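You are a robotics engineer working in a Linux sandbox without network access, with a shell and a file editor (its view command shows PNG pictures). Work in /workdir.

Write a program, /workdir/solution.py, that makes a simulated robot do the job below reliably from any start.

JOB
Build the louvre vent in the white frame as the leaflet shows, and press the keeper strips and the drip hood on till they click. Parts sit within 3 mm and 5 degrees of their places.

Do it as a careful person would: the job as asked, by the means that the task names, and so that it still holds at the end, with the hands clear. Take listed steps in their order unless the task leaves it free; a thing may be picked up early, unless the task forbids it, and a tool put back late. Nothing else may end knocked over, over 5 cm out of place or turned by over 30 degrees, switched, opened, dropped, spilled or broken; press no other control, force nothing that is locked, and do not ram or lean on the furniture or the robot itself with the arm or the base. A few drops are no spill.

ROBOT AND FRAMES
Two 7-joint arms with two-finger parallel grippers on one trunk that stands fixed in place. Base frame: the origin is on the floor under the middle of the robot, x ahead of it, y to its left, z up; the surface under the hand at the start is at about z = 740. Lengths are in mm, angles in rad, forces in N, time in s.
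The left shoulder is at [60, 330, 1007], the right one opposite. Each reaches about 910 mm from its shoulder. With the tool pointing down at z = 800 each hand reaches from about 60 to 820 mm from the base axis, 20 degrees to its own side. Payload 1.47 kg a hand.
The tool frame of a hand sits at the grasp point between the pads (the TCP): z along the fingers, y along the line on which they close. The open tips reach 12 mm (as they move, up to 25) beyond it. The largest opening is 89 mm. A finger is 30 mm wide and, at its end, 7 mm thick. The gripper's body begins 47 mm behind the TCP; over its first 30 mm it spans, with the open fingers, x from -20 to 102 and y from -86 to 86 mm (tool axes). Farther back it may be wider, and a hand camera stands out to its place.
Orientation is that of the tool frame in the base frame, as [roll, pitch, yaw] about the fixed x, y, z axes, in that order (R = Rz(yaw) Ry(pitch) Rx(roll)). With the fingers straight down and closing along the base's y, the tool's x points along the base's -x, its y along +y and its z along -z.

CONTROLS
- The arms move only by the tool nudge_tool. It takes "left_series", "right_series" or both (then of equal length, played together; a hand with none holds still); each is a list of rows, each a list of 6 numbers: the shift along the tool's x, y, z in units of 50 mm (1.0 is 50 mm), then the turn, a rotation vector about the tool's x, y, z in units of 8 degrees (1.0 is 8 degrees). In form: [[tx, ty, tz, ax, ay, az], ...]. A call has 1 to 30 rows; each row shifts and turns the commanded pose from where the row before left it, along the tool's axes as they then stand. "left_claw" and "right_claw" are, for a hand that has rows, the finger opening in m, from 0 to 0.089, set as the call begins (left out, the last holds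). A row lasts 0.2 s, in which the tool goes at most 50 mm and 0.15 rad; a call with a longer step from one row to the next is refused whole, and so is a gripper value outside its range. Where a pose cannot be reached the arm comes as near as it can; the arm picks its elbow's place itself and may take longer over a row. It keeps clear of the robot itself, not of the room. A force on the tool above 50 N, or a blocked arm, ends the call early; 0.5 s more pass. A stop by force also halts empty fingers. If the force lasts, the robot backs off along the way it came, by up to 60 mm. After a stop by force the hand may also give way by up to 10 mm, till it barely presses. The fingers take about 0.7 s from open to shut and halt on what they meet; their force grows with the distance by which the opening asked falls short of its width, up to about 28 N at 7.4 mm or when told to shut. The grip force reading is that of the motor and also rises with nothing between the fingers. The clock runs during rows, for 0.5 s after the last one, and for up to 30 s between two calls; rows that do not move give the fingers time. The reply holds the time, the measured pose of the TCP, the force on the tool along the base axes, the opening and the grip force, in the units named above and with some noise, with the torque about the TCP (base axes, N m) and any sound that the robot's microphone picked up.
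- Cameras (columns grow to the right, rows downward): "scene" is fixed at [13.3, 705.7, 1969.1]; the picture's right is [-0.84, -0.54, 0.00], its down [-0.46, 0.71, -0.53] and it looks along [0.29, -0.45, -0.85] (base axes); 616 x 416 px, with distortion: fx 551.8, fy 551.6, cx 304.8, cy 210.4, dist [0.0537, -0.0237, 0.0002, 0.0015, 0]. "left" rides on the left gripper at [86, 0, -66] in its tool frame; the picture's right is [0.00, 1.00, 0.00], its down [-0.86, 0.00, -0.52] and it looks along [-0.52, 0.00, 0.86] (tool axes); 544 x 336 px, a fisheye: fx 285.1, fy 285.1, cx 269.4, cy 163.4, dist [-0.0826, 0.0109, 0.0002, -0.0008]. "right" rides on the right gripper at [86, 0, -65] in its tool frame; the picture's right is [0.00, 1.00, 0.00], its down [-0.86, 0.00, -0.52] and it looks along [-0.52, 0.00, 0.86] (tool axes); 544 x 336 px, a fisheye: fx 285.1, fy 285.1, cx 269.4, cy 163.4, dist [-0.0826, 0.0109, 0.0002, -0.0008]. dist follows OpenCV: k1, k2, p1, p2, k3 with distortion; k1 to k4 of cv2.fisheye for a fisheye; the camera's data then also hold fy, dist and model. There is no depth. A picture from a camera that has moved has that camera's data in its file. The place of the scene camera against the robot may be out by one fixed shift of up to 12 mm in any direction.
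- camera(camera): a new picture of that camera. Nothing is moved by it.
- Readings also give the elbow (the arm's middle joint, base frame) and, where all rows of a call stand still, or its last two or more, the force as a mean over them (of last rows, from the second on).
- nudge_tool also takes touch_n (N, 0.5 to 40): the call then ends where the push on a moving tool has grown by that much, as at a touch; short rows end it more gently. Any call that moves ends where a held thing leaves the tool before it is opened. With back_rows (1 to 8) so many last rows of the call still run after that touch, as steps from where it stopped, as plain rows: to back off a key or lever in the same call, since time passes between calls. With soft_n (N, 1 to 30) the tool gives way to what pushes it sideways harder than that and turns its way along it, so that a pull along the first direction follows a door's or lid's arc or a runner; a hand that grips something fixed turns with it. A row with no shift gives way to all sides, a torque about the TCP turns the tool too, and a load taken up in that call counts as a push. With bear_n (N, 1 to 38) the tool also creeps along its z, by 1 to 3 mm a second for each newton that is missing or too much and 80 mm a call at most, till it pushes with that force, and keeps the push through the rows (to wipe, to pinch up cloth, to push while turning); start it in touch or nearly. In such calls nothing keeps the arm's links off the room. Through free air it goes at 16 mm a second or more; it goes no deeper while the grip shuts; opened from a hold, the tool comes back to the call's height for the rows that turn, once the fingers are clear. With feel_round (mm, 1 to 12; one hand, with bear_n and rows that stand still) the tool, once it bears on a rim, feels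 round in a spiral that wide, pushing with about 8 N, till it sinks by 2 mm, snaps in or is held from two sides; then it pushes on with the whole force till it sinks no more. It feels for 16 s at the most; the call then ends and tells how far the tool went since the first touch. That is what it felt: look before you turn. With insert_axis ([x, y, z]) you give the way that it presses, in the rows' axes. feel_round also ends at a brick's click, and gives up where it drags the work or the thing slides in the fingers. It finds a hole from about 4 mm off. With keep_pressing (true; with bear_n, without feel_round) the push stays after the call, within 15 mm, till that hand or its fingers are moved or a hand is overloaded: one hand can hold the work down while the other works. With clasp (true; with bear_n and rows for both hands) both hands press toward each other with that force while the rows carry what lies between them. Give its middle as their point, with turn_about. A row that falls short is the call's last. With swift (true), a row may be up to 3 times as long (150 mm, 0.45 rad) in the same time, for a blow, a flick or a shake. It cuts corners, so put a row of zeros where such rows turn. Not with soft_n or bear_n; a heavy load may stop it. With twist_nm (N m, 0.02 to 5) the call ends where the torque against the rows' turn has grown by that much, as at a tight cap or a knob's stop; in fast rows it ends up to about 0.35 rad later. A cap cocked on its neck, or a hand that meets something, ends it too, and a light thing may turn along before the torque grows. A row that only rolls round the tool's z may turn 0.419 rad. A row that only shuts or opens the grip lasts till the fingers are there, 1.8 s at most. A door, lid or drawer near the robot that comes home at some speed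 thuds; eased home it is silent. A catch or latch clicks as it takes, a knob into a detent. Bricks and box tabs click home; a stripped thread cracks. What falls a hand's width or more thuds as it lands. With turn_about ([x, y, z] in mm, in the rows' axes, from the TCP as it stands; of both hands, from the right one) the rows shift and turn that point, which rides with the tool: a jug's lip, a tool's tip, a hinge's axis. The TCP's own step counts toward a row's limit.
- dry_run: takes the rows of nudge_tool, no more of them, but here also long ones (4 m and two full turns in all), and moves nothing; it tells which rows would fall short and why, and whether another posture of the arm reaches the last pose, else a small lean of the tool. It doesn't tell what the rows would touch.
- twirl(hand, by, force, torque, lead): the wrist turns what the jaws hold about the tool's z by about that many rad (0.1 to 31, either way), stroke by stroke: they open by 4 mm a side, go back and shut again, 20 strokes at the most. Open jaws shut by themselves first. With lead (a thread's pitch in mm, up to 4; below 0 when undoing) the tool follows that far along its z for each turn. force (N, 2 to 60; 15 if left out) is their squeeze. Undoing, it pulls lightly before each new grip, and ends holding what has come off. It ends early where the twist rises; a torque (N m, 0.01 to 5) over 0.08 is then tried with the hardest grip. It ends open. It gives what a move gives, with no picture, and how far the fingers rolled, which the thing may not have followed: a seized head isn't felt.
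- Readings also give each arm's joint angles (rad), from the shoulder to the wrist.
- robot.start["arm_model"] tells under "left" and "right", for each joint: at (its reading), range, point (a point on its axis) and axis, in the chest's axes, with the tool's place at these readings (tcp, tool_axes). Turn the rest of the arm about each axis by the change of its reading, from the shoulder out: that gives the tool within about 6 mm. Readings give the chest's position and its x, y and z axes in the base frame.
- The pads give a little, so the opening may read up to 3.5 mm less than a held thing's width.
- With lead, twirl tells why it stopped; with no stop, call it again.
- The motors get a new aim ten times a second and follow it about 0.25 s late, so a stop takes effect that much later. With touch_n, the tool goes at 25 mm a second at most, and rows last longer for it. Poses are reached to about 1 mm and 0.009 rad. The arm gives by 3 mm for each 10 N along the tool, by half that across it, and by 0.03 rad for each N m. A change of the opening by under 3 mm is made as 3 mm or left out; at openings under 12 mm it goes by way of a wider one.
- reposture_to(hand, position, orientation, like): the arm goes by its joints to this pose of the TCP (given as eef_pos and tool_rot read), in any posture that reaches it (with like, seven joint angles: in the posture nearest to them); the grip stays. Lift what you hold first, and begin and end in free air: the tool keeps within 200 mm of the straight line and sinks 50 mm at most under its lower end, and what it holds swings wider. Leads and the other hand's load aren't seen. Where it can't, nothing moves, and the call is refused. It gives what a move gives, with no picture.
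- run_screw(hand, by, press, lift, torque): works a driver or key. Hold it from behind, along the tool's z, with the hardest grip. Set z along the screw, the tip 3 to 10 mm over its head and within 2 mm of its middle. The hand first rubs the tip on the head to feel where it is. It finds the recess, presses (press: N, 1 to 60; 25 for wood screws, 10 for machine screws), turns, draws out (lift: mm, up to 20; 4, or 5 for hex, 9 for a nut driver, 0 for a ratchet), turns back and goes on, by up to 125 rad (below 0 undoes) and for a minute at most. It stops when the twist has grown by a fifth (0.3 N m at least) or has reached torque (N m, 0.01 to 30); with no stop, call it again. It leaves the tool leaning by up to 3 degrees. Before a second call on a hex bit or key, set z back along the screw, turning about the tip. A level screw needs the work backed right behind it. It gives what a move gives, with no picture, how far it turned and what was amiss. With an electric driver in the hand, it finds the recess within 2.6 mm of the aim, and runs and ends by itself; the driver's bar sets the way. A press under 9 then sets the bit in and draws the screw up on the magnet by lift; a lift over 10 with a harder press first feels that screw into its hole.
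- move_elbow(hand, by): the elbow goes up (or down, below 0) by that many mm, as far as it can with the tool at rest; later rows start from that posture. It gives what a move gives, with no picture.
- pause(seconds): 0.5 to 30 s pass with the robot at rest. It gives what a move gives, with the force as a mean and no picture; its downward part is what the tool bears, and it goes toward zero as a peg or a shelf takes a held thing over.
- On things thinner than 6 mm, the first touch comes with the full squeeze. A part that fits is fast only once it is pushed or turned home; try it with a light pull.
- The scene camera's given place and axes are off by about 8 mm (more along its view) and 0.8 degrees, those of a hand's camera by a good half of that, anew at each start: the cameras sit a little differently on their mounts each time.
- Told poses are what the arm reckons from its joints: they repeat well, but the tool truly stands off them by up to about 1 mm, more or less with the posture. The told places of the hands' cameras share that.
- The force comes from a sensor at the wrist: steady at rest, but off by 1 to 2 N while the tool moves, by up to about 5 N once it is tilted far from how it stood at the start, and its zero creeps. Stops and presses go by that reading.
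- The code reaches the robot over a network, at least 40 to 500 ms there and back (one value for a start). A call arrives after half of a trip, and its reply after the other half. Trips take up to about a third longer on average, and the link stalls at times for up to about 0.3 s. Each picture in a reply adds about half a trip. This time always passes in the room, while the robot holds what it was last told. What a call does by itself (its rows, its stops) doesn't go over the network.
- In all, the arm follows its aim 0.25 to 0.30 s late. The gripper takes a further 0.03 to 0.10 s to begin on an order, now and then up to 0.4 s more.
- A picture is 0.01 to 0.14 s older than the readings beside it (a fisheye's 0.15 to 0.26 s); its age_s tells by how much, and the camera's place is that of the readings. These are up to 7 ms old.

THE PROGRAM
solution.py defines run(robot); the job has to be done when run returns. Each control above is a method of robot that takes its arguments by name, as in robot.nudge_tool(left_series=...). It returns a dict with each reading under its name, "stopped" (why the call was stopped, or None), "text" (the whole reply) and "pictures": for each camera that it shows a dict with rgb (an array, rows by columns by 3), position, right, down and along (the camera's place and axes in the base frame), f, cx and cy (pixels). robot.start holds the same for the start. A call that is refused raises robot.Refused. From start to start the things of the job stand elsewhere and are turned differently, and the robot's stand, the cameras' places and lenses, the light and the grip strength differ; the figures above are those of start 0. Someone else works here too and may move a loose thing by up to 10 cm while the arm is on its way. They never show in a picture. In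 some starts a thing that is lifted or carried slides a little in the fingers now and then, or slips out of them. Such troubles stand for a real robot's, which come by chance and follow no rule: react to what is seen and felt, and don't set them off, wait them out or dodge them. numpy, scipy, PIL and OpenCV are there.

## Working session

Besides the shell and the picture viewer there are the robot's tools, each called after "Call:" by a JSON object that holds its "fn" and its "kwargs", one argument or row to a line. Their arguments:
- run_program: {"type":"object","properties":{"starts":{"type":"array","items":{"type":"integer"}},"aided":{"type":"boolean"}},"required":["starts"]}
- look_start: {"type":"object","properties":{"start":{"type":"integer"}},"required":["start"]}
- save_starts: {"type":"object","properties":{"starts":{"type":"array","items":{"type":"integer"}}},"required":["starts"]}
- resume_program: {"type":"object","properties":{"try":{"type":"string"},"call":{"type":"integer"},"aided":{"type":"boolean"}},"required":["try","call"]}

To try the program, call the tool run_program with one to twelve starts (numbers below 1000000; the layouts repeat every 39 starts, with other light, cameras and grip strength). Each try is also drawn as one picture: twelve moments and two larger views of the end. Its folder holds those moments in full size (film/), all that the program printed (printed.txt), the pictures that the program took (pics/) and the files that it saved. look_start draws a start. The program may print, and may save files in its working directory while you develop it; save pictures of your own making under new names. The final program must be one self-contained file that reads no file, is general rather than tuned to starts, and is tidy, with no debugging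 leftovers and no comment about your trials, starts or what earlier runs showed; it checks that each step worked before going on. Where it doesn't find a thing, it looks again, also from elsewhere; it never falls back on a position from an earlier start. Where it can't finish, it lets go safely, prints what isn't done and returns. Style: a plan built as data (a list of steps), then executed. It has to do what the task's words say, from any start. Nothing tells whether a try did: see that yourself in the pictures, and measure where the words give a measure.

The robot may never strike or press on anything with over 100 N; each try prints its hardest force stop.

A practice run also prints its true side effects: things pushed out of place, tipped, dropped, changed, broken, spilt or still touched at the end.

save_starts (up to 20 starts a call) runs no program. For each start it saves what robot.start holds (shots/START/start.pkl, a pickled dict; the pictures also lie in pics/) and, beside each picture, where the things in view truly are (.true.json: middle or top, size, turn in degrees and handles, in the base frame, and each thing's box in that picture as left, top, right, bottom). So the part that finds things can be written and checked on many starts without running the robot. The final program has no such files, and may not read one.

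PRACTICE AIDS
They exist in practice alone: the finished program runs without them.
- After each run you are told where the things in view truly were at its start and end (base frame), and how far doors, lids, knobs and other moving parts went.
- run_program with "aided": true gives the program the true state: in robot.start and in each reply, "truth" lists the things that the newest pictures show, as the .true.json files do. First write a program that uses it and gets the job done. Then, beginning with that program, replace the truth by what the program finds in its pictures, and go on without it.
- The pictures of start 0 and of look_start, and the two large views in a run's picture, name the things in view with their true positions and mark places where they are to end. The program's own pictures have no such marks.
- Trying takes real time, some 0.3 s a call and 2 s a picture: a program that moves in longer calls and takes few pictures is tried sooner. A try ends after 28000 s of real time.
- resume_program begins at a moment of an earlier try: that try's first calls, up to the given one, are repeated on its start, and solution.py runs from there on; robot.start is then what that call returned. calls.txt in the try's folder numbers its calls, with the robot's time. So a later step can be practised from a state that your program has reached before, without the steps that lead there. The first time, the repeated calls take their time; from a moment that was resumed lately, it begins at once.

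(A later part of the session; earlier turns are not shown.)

View /workdir/tmp/a.png

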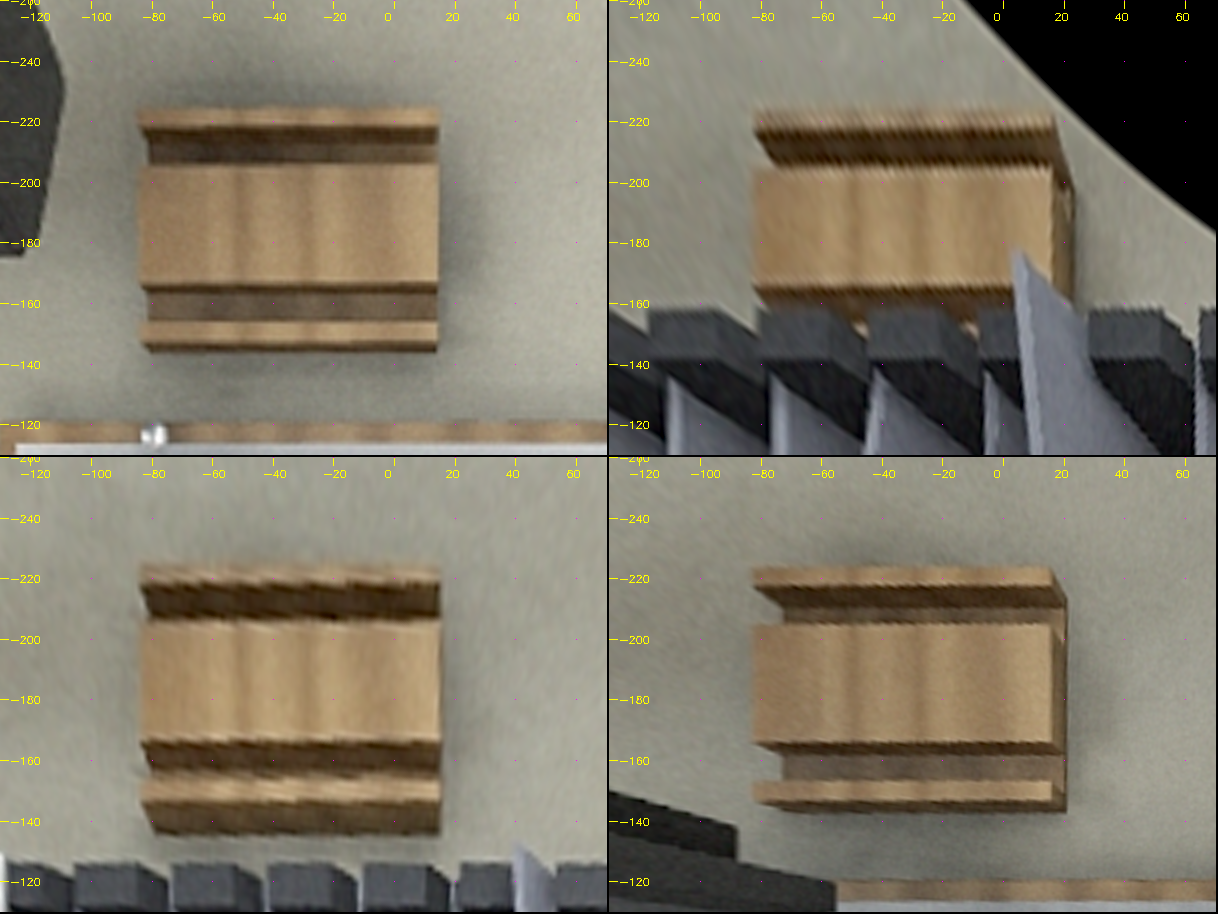

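```bash
cd /workdir && cat mk.sh && wc -l src/*.py && cat src/a_geometry.py src/b_vision.py
```

```text
#!/bin/bash
cd /workdir; cat src/*.py > solution.py; for f in "$@"; do cat dev/$f.py >> solution.py; done; python3 -m py_compile solution.py && wc -l solution.py
  196 src/a_geometry.py
  181 src/b_vision.py
  139 src/c_find.py
  196 src/d_robot.py
   97 src/e_plan.py
  159 src/f_bench.py
  302 src/g_job.py
 1270 total
"""Builds the louvre vent: screen, two combs, seven slats, two keeper strips, drip hood.

Lengths are in mm, forces in N and angles in degrees, except for the joints (rad).
A pose is a 4 x 4 matrix. A thing's own axes have x along its length and z up from its foot.
"""
import contextlib
import functools
import itertools
import math
import re
from dataclasses import dataclass

import cv2
import numpy as np
from numpy.linalg import inv, norm
from scipy.spatial.distance import cdist
from scipy.spatial.transform import Rotation

TABLE_HEIGHT = 740.0


# ---------------------------------------------------------------- poses

def shift(x=0.0, y=0.0, z=0.0):
    pose = np.eye(4)
    pose[:3, 3] = x, y, z
    return pose


def turn(axis, degrees):
    i, j = {'x': (1, 2), 'y': (2, 0), 'z': (0, 1)}[axis]
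    pose = np.eye(4)
    pose[i, i] = pose[j, j] = math.cos(math.radians(degrees))
    pose[j, i] = math.sin(math.radians(degrees))
    pose[i, j] = -pose[j, i]
    return pose


def motion(six):
    """The pose made of a shift and a rotation vector."""
    pose = shift(*six[:3])
    pose[:3, :3] = Rotation.from_rotvec(np.radians(six[3:])).as_matrix()
    return pose


def difference(start, end):
    """The shift and the rotation vector that lead from start to end, in the axes of start."""
    step = inv(start) @ end
    return np.r_[step[:3, 3], np.degrees(Rotation.from_matrix(step[:3, :3]).as_rotvec())]


def moved(pose, points):
    return points @ pose[:3, :3].T + pose[:3, 3]


def heading(pose):
    return math.degrees(math.atan2(pose[1, 0], pose[0, 0]))


def unit(vectors):
    return vectors / (norm(vectors, axis=-1, keepdims=True) + 1e-12)


DOWN = turn('y', 180)


# ---------------------------------------------------------------- shapes

def prism(outline, axis, low, high):
    """Corners of a convex outline, given in the two other axes, drawn out along an axis."""
    return np.array([np.insert(np.array(outline, float), axis, end, axis=1) for end in (low, high)])


def box(x0, x1, y0, y1, z0, z1):
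    return prism([(x0, y0), (x1, y0), (x1, y1), (x0, y1)], 2, z0, z1)


def cut(outline, normal, point):
    """What is left of a convex outline behind the line through the point."""
    kept = []
    for a, b in zip(outline, np.roll(outline, -1, 0)):
        over_a, over_b = (a - point) @ normal, (b - point) @ normal
        if over_a <= 0:
            kept.append(a)
        if over_a * over_b < 0:
            kept.append(a + (b - a) * over_a / (over_a - over_b))
    return np.array(kept)


class Shape:
    """A union of convex prisms, with points along its edges."""

    def __init__(self, prisms, spacing=5.0, edges_above=-math.inf):
        self.prisms = prisms
        faces = max(len(corners[0]) for corners in prisms) + 2
        planes, points, tangents = [], [], []
        for near, far in prisms:
            axis = unit(far[0] - near[0])
            normals = unit(np.vstack([np.cross(np.roll(near, -1, 0) - near, axis), axis, axis]))
            anchors = np.vstack([near, near[0], far[0]])
            normals *= np.sign(((anchors - (near + far).mean(0) / 2) * normals).sum(1))[:, None]
            planes.append(np.resize(np.c_[normals, (normals * anchors).sum(1)], (faces, 4)))
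            starts = np.vstack([near, far, near])
            ends = np.vstack([np.roll(near, -1, 0), np.roll(far, -1, 0), far])
            for start, end in zip(starts, ends):
                length = norm(end - start)
                count = max(1, int(length / spacing)) if length > 2.5 else 0
                for k in range(count):
                    points.append(start + (end - start) * (k + 0.5) / count)
                    tangents.append((end - start) / length)
        self.normals, self.offsets = np.array(planes)[..., :3], np.array(planes)[..., 3]
        points, tangents = np.array(points), np.array(tangents)
        across = unit(np.cross(tangents, [0.3, 0.5, 0.81]))
        angles = np.linspace(0.01, 6.12, 36)[:, None, None]
        circle = points + 0.1 * (across * np.cos(angles) + np.cross(tangents, across) * np.sin(angles))
        filled = (self.distance(circle) <= 0).mean(0)
        real = (filled < 0.97) & (abs(filled - 0.5) > 0.04) & (points[:, 2] > edges_above)
        first = np.unique(points[real].round(1), axis=0, return_index=True)[1]
        self.points, self.tangents = points[real][first], tangents[real][first]
        self.spacing = spacing
        self.low, self.high = points.min(0), points.max(0)

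    def _heights(self, points):
        flat = points @ self.normals.reshape(-1, 3).T
        return flat.reshape(points.shape[:-1] + self.offsets.shape) - self.offsets

    def distance(self, points):
        """A lower bound of each point's distance from the shape; below zero inside it."""
        return self._heights(points).max(-1).min(-1)

    def hides(self, points, eye):
        """Which of the points the shape hides from the eye."""
        start, end = self._heights(points) + 0.03, self._heights(eye) + 0.03
        crossing = start / np.where(start == end, 1e-9, start - end)
        enters = np.where(start > end, crossing, 0).max(-1)
        leaves = np.where(start <= end, crossing * np.where(start == end, -1, 1), 1).min(-1)
        return (np.maximum(enters, 0) < np.minimum(leaves, 1)).any(-1)


SLOT_LEAN, SLOT_PITCH, FIRST_SLOT, SLOT_COUNT = 35.0, 27.0, -91.7, 7
FLOOR, COMB_HEIGHT, COMB_SEAT, END_WALL, SIDE_WALL = 13.0, 46.9, 88.5, 59.0, 39.0


def frame_shape():
    parts = [box(-135, 135, -122.8, 122.8, 0, 9.5), box(-130.8, -110, -59.7, 59.7, FLOOR, 34.7)]
    for s in (1, -1):
        parts += [box(s * 95.2, s * 127, -114.9, 114.9, 9.5, FLOOR),
                  box(-95.2, 95.2, s * 69.1, s * 114.9, 9.5, FLOOR),
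                  box(s * 107.1, s * 110.1, -98, 98, FLOOR, END_WALL),
                  box(-107.1, 107.1, s * 95.1, s * 98, FLOOR, SIDE_WALL)]
    return Shape(parts, 7)


def screen_shape():
    parts = [box(-5, 5, -68, 68, 0, 5), box(-1.5, 1.5, -20, 20, 5, 17), box(-96, 96, -68, 68, 0, 3)]
    for s in (1, -1):
        parts += [box(s * 96, s * 106, -78, 78, 0, 5), box(-96, 96, s * 68, s * 78, 0, 5)]
    return Shape(parts)


def comb_shape():
    lean = math.radians(SLOT_LEAN - 1)
    across, up = np.array([math.cos(lean), math.sin(lean)]), np.array([-math.sin(lean), math.cos(lean)])
    parts = [box(-106.5, 106.5, -6, 6, 0, 10.5)]
    for k in range(SLOT_COUNT + 1):
        tooth = np.array([(-106.5, 10.5), (106.5, 10.5), (106.5, COMB_HEIGHT), (-106.5, COMB_HEIGHT)])
        for slot, side, depth, flare in ((k - 1, -1, 5, 0.5), (k, 1, 6, 0.35)):
            if 0 <= slot < SLOT_COUNT:
                lip = np.array([FIRST_SLOT + slot * SLOT_PITCH, COMB_HEIGHT]) - side * 1.95 * across
                tooth = cut(tooth, side * across, lip)
                tooth = cut(tooth, side * across * math.cos(flare) + up * math.sin(flare), lip - depth * up)
        parts.append(prism(tooth, 1, -6, 6))
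    return Shape(parts)


def hood_shape():
    return Shape([box(-74, 74, -12.5, -2.5, 11, 14.7), box(-74, 74, -12.5, -9.5, 0, 11),
                  box(-74, 74, -5.6, -2.5, 0, 11),
                  prism([(-2.5, 14.7), (12.3, 2.6), (10.9, 1), (-3.9, 13.2)], 0, -74, 74)], 4)


def tip_reach(gap):
    """How far the finger tips stand out beyond the TCP at this opening."""
    return math.sqrt(55 ** 2 - (gap / 2 - 9.035) ** 2) - 30.04


def hand_prisms(gap):
    """The hand in its tool frame: fingers and links first, then body, plug and camera."""
    tip, half, wide = tip_reach(gap), gap / 2, 50 + 0.4 * gap
    parts = []
    for s in (1, -1):
        link = [(s * half, tip - 43), (s * (half + 21), tip - 43), (s * wide, -42), (s * wide, -52), (s * half, -52)]
        parts += [box(-15, 15, s * half, s * (half + 6.5), tip - 7, tip),
                  box(-15, 15, s * half, s * (half + 12), tip - 43, tip - 7), prism(link, 0, -20, 20)]
    return parts + [box(-22, 35, -55, 55, -150, -47), box(-52, -22, -35, 35, -125, -80),
                    box(35, 102, -25, 25, -110, -50)]


# ---------------------------------------------------------------- pictures

class Shot:
    """A picture of a hand's camera. Its pose follows the hand's mount as that is refined."""

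    def __init__(self, hand, picture, tool, gap):
        self.hand, self.tool = hand, tool
        self.rgb = picture['rgb'].astype(np.float32)
        self.focal = np.array([picture['f'], picture['fy']])
        self.centre = np.array([picture['cx'], picture['cy']])
        self.lens = np.r_[picture['dist'][3::-1], 1]
        rows, columns = np.indices(self.rgb.shape[:2])
        covered = (np.hypot(columns - self.centre[0], rows - self.centre[1]) > 266).astype(np.uint8)
        for corners in hand_prisms(gap)[:7]:
            outline = self.pixels(moved(inv(hand.mount), corners.reshape(-1, 3)))
            cv2.fillConvexPoly(covered, cv2.convexHull(outline.astype(np.int32)), 1)
        covered[[0, -1]] = covered[:, [0, -1]] = 1
        margin = 7 if hand.calibrated else 35
        covered[4:-4, 4:-4] = cv2.dilate(covered[4:-4, 4:-4], np.ones((margin, margin), np.uint8))
        self.clear = 1 - cv2.dilate(covered, np.ones((3, 3), np.uint8))

    @property
    def camera(self):
        return self.tool @ self.hand.mount

    def pixels(self, points):
        """Where points that are given in the camera's axes appear."""
        radius = np.hypot(points[..., 0], points[..., 1]) + 1e-9
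        angle = np.minimum(np.arctan2(radius, points[..., 2]), 1.5)
        scale = angle * np.polyval(self.lens, angle * angle) / radius
        return self.centre + self.focal * points[..., :2] * scale[..., None]

    def project(self, points):
        return self.pixels(moved(inv(self.camera), points))

    def shows(self, pixels):
        column = np.clip(pixels[..., 0].round().astype(int), 0, self.clear.shape[1] - 1)
        row = np.clip(pixels[..., 1].round().astype(int), 0, self.clear.shape[0] - 1)
        return self.clear[row, column] > 0


def sample(image, pixels, smooth=cv2.INTER_LINEAR):
    pixels = pixels.astype(np.float32)
    return cv2.remap(image, pixels[..., 0], pixels[..., 1], smooth)


def table_colour(shot, height):
    """The commonest colour over the middle of the table."""
    grid = np.stack(np.meshgrid(np.arange(380, 900, 14.0), np.arange(-300, 700, 14.0), [height]), -1)[:, :, 0]
    pixels = shot.project(grid)
    colours = sample(shot.rgb, pixels)[shot.shows(pixels)] + 4
    if len(colours) < 20:
        return np.median(shot.rgb.reshape(-1, 3), 0)
    colours = colours[::1 + len(colours) // 600]
    tone = np.c_[np.log(colours).mean(1) / 0.1, np.log(colours[:, 0] / colours[:, 2]) / 0.04]
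    alike = norm(tone[:, None] - tone, axis=2) < 1
    return np.median(colours[alike[alike.sum(1).argmax()]], 0)


# ---------------------------------------------------------------- fitting a shape to edges

def visible_edges(shot, shape, view, blockers):
    """Indices, pixels and image normals of the edge points in sight; view is the shape's pose in the camera."""
    pixels = shot.pixels(moved(view, shape.points))
    along = shot.pixels(moved(view, shape.points + shape.tangents)) - pixels
    index = np.flatnonzero(shot.shows(pixels) & (norm(along, axis=1) > 0.15))
    index = index[~shape.hides(shape.points[index], inv(view)[:3, 3])]
    for thing in blockers:
        to_thing = inv(thing.pose) @ shot.camera
        index = index[~thing.kind.hull.hides(moved(to_thing @ view, shape.points[index]), to_thing[:3, 3])]
    return index, pixels[index], unit(along[index, ::-1] * [-1, 1])


def nearest_edges(shot, pixels, normals, width):
    """For each pixel: how far along its normal the likeliest edge lies, and that edge's contrast."""
    steps = np.arange(-int(2.5 * width) - 3, int(2.5 * width) + 3.1, 0.5)
    line = pixels[:, None] + normals[:, None] * steps[:, None]
    sideways = normals[:, None, ::-1] * [-1, 1]
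    profile = sum(sample(shot.rgb, line + k * sideways, cv2.INTER_CUBIC) for k in (-1.5, -0.5, 0.5, 1.5)) / 4
    light = np.maximum(profile, 0) ** 2.2
    slope = norm(light[:, 4:] - light[:, :-4] + light[:, 3:-1] - light[:, 1:-3], axis=2)
    slope /= 11.4 * np.maximum(profile.mean((1, 2)), 20)[:, None] ** 1.2
    before, here, after, steps = slope[:, :-2], slope[:, 1:-1], slope[:, 2:], steps[3:-3]
    merit = (here >= before) * (here > after) * np.sqrt(here) * np.exp(-0.5 * (steps / width) ** 2)
    best = np.arange(len(pixels)), merit.argmax(1)
    bend = np.minimum(before[best] - 2 * here[best] + after[best], -1e-6)
    offsets = steps[best[1]] + 0.5 * np.clip(0.5 * (before[best] - after[best]) / bend, -1, 1)
    return offsets, here[best] * (merit[best] > 0) * (abs(offsets) < 2.5 * width)


def unambiguous(pixels, normals, offsets, reach):
    """Rules out matches that could as well belong to a neighbouring edge of the shape."""
    across = normals @ pixels.T - (normals * pixels).sum(1)[:, None]
    tangents = normals[:, ::-1] * [-1, 1]
    beside = abs(tangents @ pixels.T - (tangents * pixels).sum(1)[:, None]) < reach[:, None]
    rivals = beside & (abs(normals @ normals.T) > 0.9) & (abs(across) > 0.25)
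    return ~(rivals & ((abs(across - offsets[:, None]) < abs(offsets)[:, None]) | (abs(across) < 1.5))).any(1)


@dataclass
class Fit:
    values: np.ndarray
    doubt: np.ndarray
    support: float
    count: int


def fit_edges(shots, shape, view, spread, widths, blockers=()):
    """Finds the values for which view(values, shot), the shape's pose in the camera, fits the pictures' edges.

    spread tells how far from zero each value is expected, widths how far (px) each round searches.
    """
    spread = np.array(spread, float)
    values, probes = np.zeros(len(spread)), np.eye(len(spread)) * 0.01
    for width in widths:
        slopes, misses, weights, found, count = [np.zeros((0, len(spread)))], [[]], [[]], 0, 0
        for shot in shots:
            pose = view(values, shot)
            index, pixels, normals = visible_edges(shot, shape, pose, blockers)
            if len(index) == 0:
                continue
            points = shape.points[index]
            offsets, contrast = nearest_edges(shot, pixels, normals, width)
            found += ((abs(offsets) < 1) * np.minimum(contrast / 6, 1)).sum()
            count += len(index)
            reach = 0.6 * shape.spacing * shot.focal[0] / norm(moved(pose, points), axis=1)
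            used = (contrast > 2) & unambiguous(pixels, normals, offsets, reach)
            shifts = np.array([shot.pixels(moved(view(values + probe, shot), points)) - pixels for probe in probes])
            slopes.append((shifts * normals).sum(2).T[used] / 0.01)
            misses.append(offsets[used])
            weights.append(np.minimum(contrast[used] / 10, 1) ** 2)
        slopes, misses, weights = np.vstack(slopes), np.concatenate(misses), np.concatenate(weights)
        step = np.zeros(len(spread))
        for scale in np.array([3, 2, 1.5, 1, 1, 1]) * max(0.3, width / 3):
            weighted = slopes.T * weights / (1 + ((misses - slopes @ step) / scale) ** 2)
            stiffness = weighted @ slopes + np.diag(0.25 / spread ** 2)
            step = np.linalg.solve(stiffness, weighted @ misses - 0.25 * values / spread ** 2)
        values = values + step
    return Fit(values, 0.5 * np.sqrt(np.diag(inv(stiffness))), found / max(count, 1), count)


def slide(values):
    return shift(*values[:3]) @ turn('z', values[3])


def fit_on_plane(shots, shape, pose, blockers, widths=(3, 1.5, 1, 0.7), spread=(20, 20, 0.01, 8)):
    """Refines the place and heading of a shape; gives the pose, at the height it had, and the fit."""
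    fit = fit_edges(shots, shape, lambda values, shot: inv(shot.camera) @ pose @ slide(values),
                    spread, widths, blockers)
    return pose @ slide(fit.values * [1, 1, 0, 1]), fit


def slid_along(shots, shape, pose, blockers, reach=60):
    """The pose, shifted along the shape's length to where its edges show best."""
    offsets = np.arange(-reach, reach + 0.5)
    score = -0.002 * abs(offsets)
    for shot in shots:
        view = inv(shot.camera) @ pose
        index, _, normals = visible_edges(shot, shape, view, blockers)
        if len(index):
            pixels = shot.pixels(moved(view, shape.points[index] + np.outer(offsets, [1, 0, 0])[:, None]))
            before, after = sample(shot.rgb, pixels - normals), sample(shot.rgb, pixels + normals)
            contrast = np.minimum(norm(after - before, axis=2) / (norm(after + before, axis=2) + 60), 0.1)
            crosswise = abs(shape.tangents[index, 0]) < 0.9
            score += np.where(shot.shows(pixels), contrast, contrast[reach]) @ np.where(crosswise, 30, 5)
    return pose @ shift(offsets[score.argmax()])


def calibrate(hands, shots, shape, pose):
    """Refines the frame's pose together with the mounts of the cameras; gives the pose and the fit."""
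    def mount(values, hand):
        first = 4 + 6 * hands.index(hand)
        return hand.mount @ motion(values[first:first + 6])

    fit = fit_edges(shots, shape, lambda values, shot: inv(shot.tool @ mount(values, shot.hand)) @ pose @ slide(values),
                    [10, 10, 1, 2] + [5, 5, 5, 1, 1, 1] * len(hands), (6, 4, 3, 2, 1.5, 1, 0.7, 0.7))
    for hand in hands:
        hand.mount = mount(fit.values, hand)
    return pose @ slide(fit.values), fit
```

```bash
cd /workdir && cat src/c_find.py src/d_robot.py
```

```text
# ---------------------------------------------------------------- the things of the job

def ramp(value, none, full):
    return np.clip((value - none) / (full - none), 0, 1)


def blueness(rgb):
    return (rgb[..., 2] - rgb[..., 0]) / (rgb.mean(-1) + 0.1)


COLOURS = {  # from 0 to 1, of colours that are given as multiples of the table's
    'red': lambda rgb: ramp(rgb[..., 0] / (rgb[..., 1] + 0.05), 1.3, 1.8),
    'white': lambda rgb: ramp(rgb.mean(-1), 1.0, 1.25),
    'paper': lambda rgb: ramp(blueness(rgb), 0.0, 0.06) * ramp(rgb.mean(-1), 0.7, 0.9),
    'black': lambda rgb: ramp(rgb[..., 0], 0.8, 0.5) * ramp(blueness(rgb), -0.2, 0),
    'bluish': lambda rgb: ramp(rgb[..., 2] - rgb[..., 0], -0.05, 0.1) * ramp(rgb[..., 0], 1.0, 0.8),
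    'blue': lambda rgb: ramp(blueness(rgb), 0.02, 0.2) * ramp(rgb[..., 2], 0.35, 0.65),
}


@dataclass(eq=False)
class Kind:
    name: str
    shape: Shape          # what its edges look like
    hull: Shape           # what it hides and is in the way of
    colour: str
    level: float          # the height of the face by which it is found
    patches: list         # rectangles (x0, x1, y0, y1) that have the colour, seen from above
    feet: tuple = (0,)    # heights at which it may stand, on the table or in a rack
    symmetric: bool = True


def bar(length, width, height, edges_above=-math.inf):
    return Shape([box(-length / 2, length / 2, -width / 2, width / 2, 0, height)], 4, edges_above)


FRAME = Kind('frame', frame_shape(), frame_shape(), 'red', 34.7, [(-127, -114, -55, 55)], symmetric=False)
LEAFLET = Kind('leaflet', Shape([prism([(0, 0), (0.2, 0), (142.2, 265), (142, 265)], 0, -210, 210)], 10),
               Shape([prism([(-8, 0), (290, 0), (150, 272), (132, 272)], 0, -220, 220)], 12),
               'paper', 0, [(-205, 205, 3, 12)], symmetric=False)
SCREEN = Kind('screen', screen_shape(), Shape([box(-106, 106, -78, 78, 0, 5), box(-1.5, 1.5, -20, 20, 5, 17)]),
              'blue', 5, [(-103, 103, 71, 75), (-103, 103, -75, -71), (-2, 2, -70, 70)])
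COMB = Kind('comb', comb_shape(), bar(213, 12, COMB_HEIGHT), 'black', COMB_HEIGHT, [(-104, 104, -4, 4)], (0, 4), False)
SLAT = Kind('slat', bar(188, 3, 38, 17), bar(188, 3, 38), 'bluish', 38, [(-92, 92, 0, 0)], (5,))
KEEPER = Kind('keeper strip', bar(212, 19, 12.4), bar(212, 19, 12.4), 'white', 12.4, [(-104, 104, -7, 7)])
HOOD = Kind('drip hood', hood_shape(), hood_shape(), 'blue', 14.7, [(-71, 71, -10, 7)], symmetric=False)


@dataclass(eq=False)
class Thing:
    kind: Kind
    pose: np.ndarray
    merit: float = 0.0

    def distance(self, points):
        return self.kind.hull.distance(moved(inv(self.pose), points))

    def outline(self):
        return moved(self.pose, self.kind.hull.points)


def overhead_view(shots, grid, table):
    """At each point of a level grid: the mean colour, in multiples of the table's, and the mean edge.

    An edge is a complex number: its strength, up to 1, at twice the angle of its normal.
    """
    colours, edges, weights = 0, 0, 1e-6
    for shot in shots:
        pixels, sight = shot.project(grid), shot.camera[:3, 3] - grid
        weight = shot.shows(pixels) * (300 * sight[..., 2] / (sight ** 2).sum(-1)) ** 3
        colour = sample(shot.rgb, pixels) / table_colour(shot, table)
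        tone = np.log(colour + 0.15)
        slope = (cv2.Sobel(tone, -1, 1, 0) + 1j * cv2.Sobel(tone, -1, 0, 1)) ** 2
        colours = colours + weight[..., None] * colour
        edges = edges + weight * slope.sum(-1) / (abs(slope).sum(-1) + 0.15)
        weights = weights + weight
    return colours / weights[..., None], edges / weights


def likely_poses(kind, shots, area, table, others, grain=2.0):
    """Yields scores and poses, best first, at which the kind's top face shows its colour and its edges."""
    x0, x1, y0, y1 = area
    grid = np.stack(np.meshgrid(np.arange(x0, x1, grain), np.arange(y0, y1, grain), [table]), -1)[:, :, 0]
    colours, edges = overhead_view(shots, grid + [0, 0, kind.level + np.mean(kind.feet)], table)
    colours = COLOURS[kind.colour](colours)
    for thing in others:
        local, hull = moved(inv(thing.pose), grid)[..., :2], thing.kind.hull
        colours[((local > hull.low[:2]) & (local < hull.high[:2])).all(-1)] = 0
    level = (abs(kind.shape.points[:, 2] - kind.level) < 0.5) & (abs(kind.shape.tangents[:, 2]) < 0.01)
    rim, tangents = kind.shape.points[level], kind.shape.tangents[level]
    face = np.array([(x, y, 0) for x0, x1, y0, y1 in kind.patches
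                     for x in np.linspace(x0, x1, 9) for y in np.linspace(y0, y1, 5)])
    margin = int(2 * norm(rim, axis=1).max() / grain) + 4
    colours, edges = np.pad(colours, margin), np.pad(edges, margin)
    best, angles = np.zeros(colours.shape), np.zeros(colours.shape)
    coloured = np.flatnonzero(colours > 0.25)
    for angle in np.arange(0, 180 if kind.symmetric else 360, 2.0):
        turned = turn('z', angle)
        to_face, to_rim = [(moved(turned, points) / grain).round().astype(int) @ [1, colours.shape[1], 0]
                           for points in (face, rim)]
        cells = coloured - to_face[len(face) // 2]
        cells = cells[colours.take(cells[:, None] + to_face[::6]).mean(1) > 0.35]
        normals = -(moved(turned, tangents) @ [1, 1j, 0]) ** 2
        score = (edges.take(cells[:, None] + to_rim) @ normals.conj()).real / len(rim)
        score *= colours.take(cells[:, None] + to_face).mean(1)
        better = score > best.flat[cells]
        best.flat[cells[better]], angles.flat[cells[better]] = score[better], angle
    best, angles = best[margin:-margin, margin:-margin], angles[margin:-margin, margin:-margin]
    while best.max() > 0.1:
        peak = np.unravel_index(best.argmax(), best.shape)
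        pose = shift(*grid[peak]) @ turn('z', angles[peak])
        yield best[peak], pose
        best[(abs(moved(inv(pose), grid)[..., :2]) < kind.shape.high[:2] * [1, 0.5] + 8).all(-1)] = 0


def best_shots(shots, point, count=6):
    """The pictures that show the point largest."""
    showing = [shot for shot in shots if shot.shows(shot.project(point + np.eye(3) * 40)).any()]
    return sorted(showing, key=lambda shot: norm(shot.camera[:3, 3] - point))[:count]


def search(kind, count, shots, area, table, others):
    """Up to so many things of a kind within the area, the surest first, that stand clear of the others."""
    found = []
    for score, seed in itertools.islice(likely_poses(kind, shots, area, table, others), 2 * count + 3):
        near = best_shots(shots, seed[:3, 3])
        flips = (0, 180) if kind in (COMB, HOOD) else (0,)
        trials = [fit_on_plane(near, kind.shape, seed @ shift(z=foot) @ turn('z', flip), others)
                  for foot in kind.feet for flip in flips]
        pose, fit = max(trials, key=lambda trial: trial[1].support)
        pose, fit = fit_on_plane(near, kind.shape, slid_along(near, kind.shape, pose, others), others, (1.5, 1, 0.7))
        found.append(Thing(kind, pose, math.sqrt(score) * fit.support * min(1, fit.count / 60)))
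    kept = []
    for thing in sorted(found, key=lambda thing: -thing.merit):
        if all((other.distance(thing.outline()) < -0.5).mean() < 0.03 for other in [*others, *kept]):
            kept.append(thing)
    return kept


# ---------------------------------------------------------------- arms and hands

UPPER_ARM, FOREARM = np.array([52.5, 0, 293]), np.array([-77.5, 0, 342.5])
WRIST, TOOL_LENGTH = np.array([-76, 0, 97.0]), 149.8
JOINT_LOW = np.array([-3.054, -2.024, -3.054, 0.76, -3.054, -1.658, -3.054])
JOINT_HIGH = np.array([3.054, 2.059, 3.054, 3.159, 3.054, 3.106, 3.054])
CAMERA_TILT = 31.06
CAMERA_MOUNT = shift(86.5, 0, -66.4) @ turn('y', -CAMERA_TILT) @ turn('z', 90)
ROW_UNITS = np.array([50, 50, 50, 8, 8, 8])
WIDE_OPEN = 89


class Trouble(Exception):
    """Something did not go as planned."""


class Jam(Trouble):
    """A part is stuck where it cannot be taken out again."""


def about(axis, angles):
    """Rotation matrices for an array of joint angles."""
    i, j = {'y': (2, 0), 'z': (0, 1)}[axis]
    matrices = np.tile(np.eye(3), np.shape(angles) + (1, 1))
    matrices[..., i, i] = matrices[..., j, j] = np.cos(angles)
    matrices[..., j, i], matrices[..., i, j] = np.sin(angles), -np.sin(angles)
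    return matrices


def wrapped(angles):
    return (angles + np.pi) % (2 * np.pi) - np.pi


def camera_at(position, azimuth, tilt):
    """The tool pose that puts the camera at the position, tilted from straight down toward the azimuth."""
    facing = turn('z', azimuth) @ turn('y', CAMERA_TILT - tilt) @ DOWN
    return shift(*position) @ facing @ shift(*-CAMERA_MOUNT[:3, 3])


class Arm:
    """The kinematics of one arm."""

    def __init__(self, side):
        self.side, self.outward = side, 1 if side == 'left' else -1
        self.shoulder = np.array([60, 330 * self.outward, 1007.0])
        self.signs = np.array([-self.outward, 1] * 4)[:7]

    def chain(self, joints):
        """The tool's pose and the places of elbow and wrist, for one posture or many."""
        angles = (joints * self.signs).T
        upper = about('z', angles[0]) @ about('y', angles[1]) @ about('z', angles[2])
        fore = upper @ about('y', angles[3])
        flange = fore @ about('z', angles[4]) @ about('y', angles[5])
        elbow = self.shoulder + upper @ UPPER_ARM
        wrist = elbow + fore @ FOREARM
        tool = np.tile(np.eye(4), joints.shape[:-1] + (1, 1))
        tool[..., :3, :3] = flange @ about('z', angles[6] + np.pi)
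        tool[..., :3, 3] = wrist + flange @ (WRIST + [0, 0, TOOL_LENGTH])
        return tool, elbow, wrist

    def postures(self, tool):
        """Joint angles that give the tool this pose, for a close series of angles of the last joint."""
        q7 = np.linspace(-3.05, 3.05, 240)
        flange = tool[:3, :3] @ about('z', -q7 - np.pi)
        reach = tool[:3, 3] - flange @ (WRIST + [0, 0, TOOL_LENGTH]) - self.shoulder
        bend = ((reach ** 2).sum(1) - UPPER_ARM @ UPPER_ARM - FOREARM @ FOREARM) / (2 * norm(UPPER_ARM) * norm(FOREARM))
        q4 = math.atan2(*UPPER_ARM[::2]) - math.atan2(*FOREARM[::2]) + np.arccos(np.clip(bend, -1, 1))
        in_forearm, in_flange = about('y', -q4) @ UPPER_ARM + FOREARM, np.einsum('nji,nj->ni', flange, reach)
        sine = -in_flange[:, 1] / in_forearm[:, 0]
        fits = (abs(bend) < 1) & (abs(sine) < 1)
        q4, q7, flange, in_forearm, in_flange, sine = (v[fits] for v in (q4, q7, flange, in_forearm, in_flange, sine))
        found = []
        for q5 in (np.arcsin(sine), wrapped(np.pi - np.arcsin(sine))):
            q6 = wrapped(np.arctan2(np.cos(q5) * in_forearm[:, 0], in_forearm[:, 2])
                         - np.arctan2(in_flange[:, 0], in_flange[:, 2]))
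            upper = flange @ about('y', -q6) @ about('z', -q5) @ about('y', -q4)
            for s in (1, -1):
                q1, q2 = np.arctan2(s * upper[:, 1, 2], s * upper[:, 0, 2]), s * np.arccos(upper[:, 2, 2].clip(-1, 1))
                found.append(np.c_[q1, q2, np.arctan2(s * upper[:, 2, 1], -s * upper[:, 2, 0]), q4, q5, q6, q7])
        joints = np.vstack(found) * self.signs
        return joints[((joints > JOINT_LOW) & (joints < JOINT_HIGH)).all(1)]

    def strain(self, joints):
        """How awkward postures are: near the joints' limits, twisted, or with a low elbow."""
        margin = np.minimum(joints - JOINT_LOW, JOINT_HIGH - joints)
        sag = np.maximum(0, 1200 - self.chain(joints)[1][..., 2]) / 150
        return np.maximum(0, 0.5 - margin) ** 2 @ [20, 20, 20, 10, 20, 20, 20] + sag ** 2 \
            + joints ** 2 @ [0.1, 0, 0.3, 0, 0.3, 0, 0]

    def effort(self, *tools):
        """The least strain with which the hardest of the poses can be held; infinite if it is out of reach."""
        return max(self.strain(self.postures(tool)).min(initial=math.inf) for tool in tools)

    def ranked_postures(self, tools, near):
        """Yields a few unlike postures for the first pose from which the others follow smoothly, best first."""
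        options = self.postures(tools[-1])
        costs = self.strain(options)
        for tool in reversed(tools[:-1]):
            earlier = self.postures(tool)
            onward = costs + 4 * cdist(earlier, options, 'sqeuclidean')
            options, costs = earlier, self.strain(earlier) + onward.min(1, initial=math.inf)
        costs = costs / len(tools) + 0.2 * ((options - near) ** 2).sum(1)
        for _ in range(5):
            if costs.min(initial=math.inf) < math.inf:
                best = options[costs.argmin()]
                yield best
                costs[abs(options - best).max(1) < 0.7] = math.inf


class Hand(Arm):
    """One hand of the robot. It keeps the pose last commanded (aim) and what it holds (load, in tool axes)."""

    def __init__(self, robot, side, readings):
        super().__init__(side)
        self.robot, self.readings = robot, readings
        self.aim, self.load, self.clicks = self.pose, None, 0
        self.mount, self.calibrated = CAMERA_MOUNT, False
        resting = self.postures(shift(300, 560 * self.outward, 1080) @ turn('z', -40 * self.outward) @ DOWN)
        self.rest = resting[self.strain(resting).argmin()]

    def reading(self, name):
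        return np.array(self.readings[f'{self.side}_{name}'], float)

    @property
    def pose(self):
        pose = shift(*self.reading('eef_pos'))
        pose[:3, :3] = Rotation.from_euler('xyz', self.reading('tool_rot')).as_matrix()
        return pose

    @property
    def joints(self):
        return self.reading('joint angles')

    @property
    def gap(self):
        return float(self.reading('finger_gap'))

    def call(self, control, **arguments):
        """Works a control of the robot; gives the reason why it stopped early, or an empty text."""
        reply = getattr(self.robot, control)(**arguments)
        self.readings.update(reply)
        self.clicks += bool(re.search(r'heard.*(snap|click)', reply['text']))
        return reply['stopped'] or ''

    def give_up(self, reason):
        self.aim = self.pose
        raise Trouble(f'the {self.side} hand was stopped: {reason}')

    def move(self, goal, stride=40.0, touch=None, opening=None, still=0):
        """Goes straight to the goal, by stride mm a row; tells whether a touch of so many N ended the move."""
        start, way = self.aim, difference(self.aim, goal)
        count = max(1, math.ceil(norm(way[:3]) / stride), math.ceil(norm(way[3:]) / 7))
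        poses = [start @ motion(way * k / count) for k in range(count + 1)] + [goal] * still
        rows = [(difference(a, b) / ROW_UNITS).round(6).tolist() for a, b in zip(poses, poses[1:])]
        options = {'touch_n': touch} if touch else {}
        if opening is not None:
            options[f'{self.side}_claw'] = opening / 1000
        for first in range(0, len(rows), 30):
            reason = self.call('nudge_tool', **{f'{self.side}_series': rows[first:first + 30]}, **options)
            if touch and "row's line" in reason:
                done = difference(start, self.pose)[:3] @ way[:3] / (way[:3] @ way[:3])
                self.aim = start @ motion(way * np.clip(done, 0, 1))
                return True
            if reason:
                self.give_up(reason)
        self.aim = goal
        return False

    def correct(self, goal):
        """The aim that brings the tool to the goal, in view of how it now stands off its aim."""
        return goal @ inv(self.pose) @ self.aim

    def grip(self, opening):
        self.move(self.aim, opening=opening)

    def swing(self, joints):
        """Goes by the joints to a posture."""
        tool = self.chain(joints)[0]
        reason = self.call('reposture_to', hand=self.side, position=tool[:3, 3].tolist(), like=joints.tolist(),
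                           orientation=Rotation.from_matrix(tool[:3, :3]).as_euler('xyz').tolist())
        if reason:
            self.give_up(reason)
        self.aim = tool

    def feel(self):
        """Force and torque (N mm) on the tool at rest, in the base axes."""
        self.call('pause', seconds=0.6)
        return np.array([self.reading('ft_force'), 1000 * self.reading('torque')])

    def shoot(self):
        if self.load is None and self.gap < WIDE_OPEN - 5:
            self.grip(WIDE_OPEN)
        self.call('pause', seconds=0.6)
        return Shot(self, self.robot.camera(camera=self.side)['pictures'][self.side], self.pose, self.gap)
```

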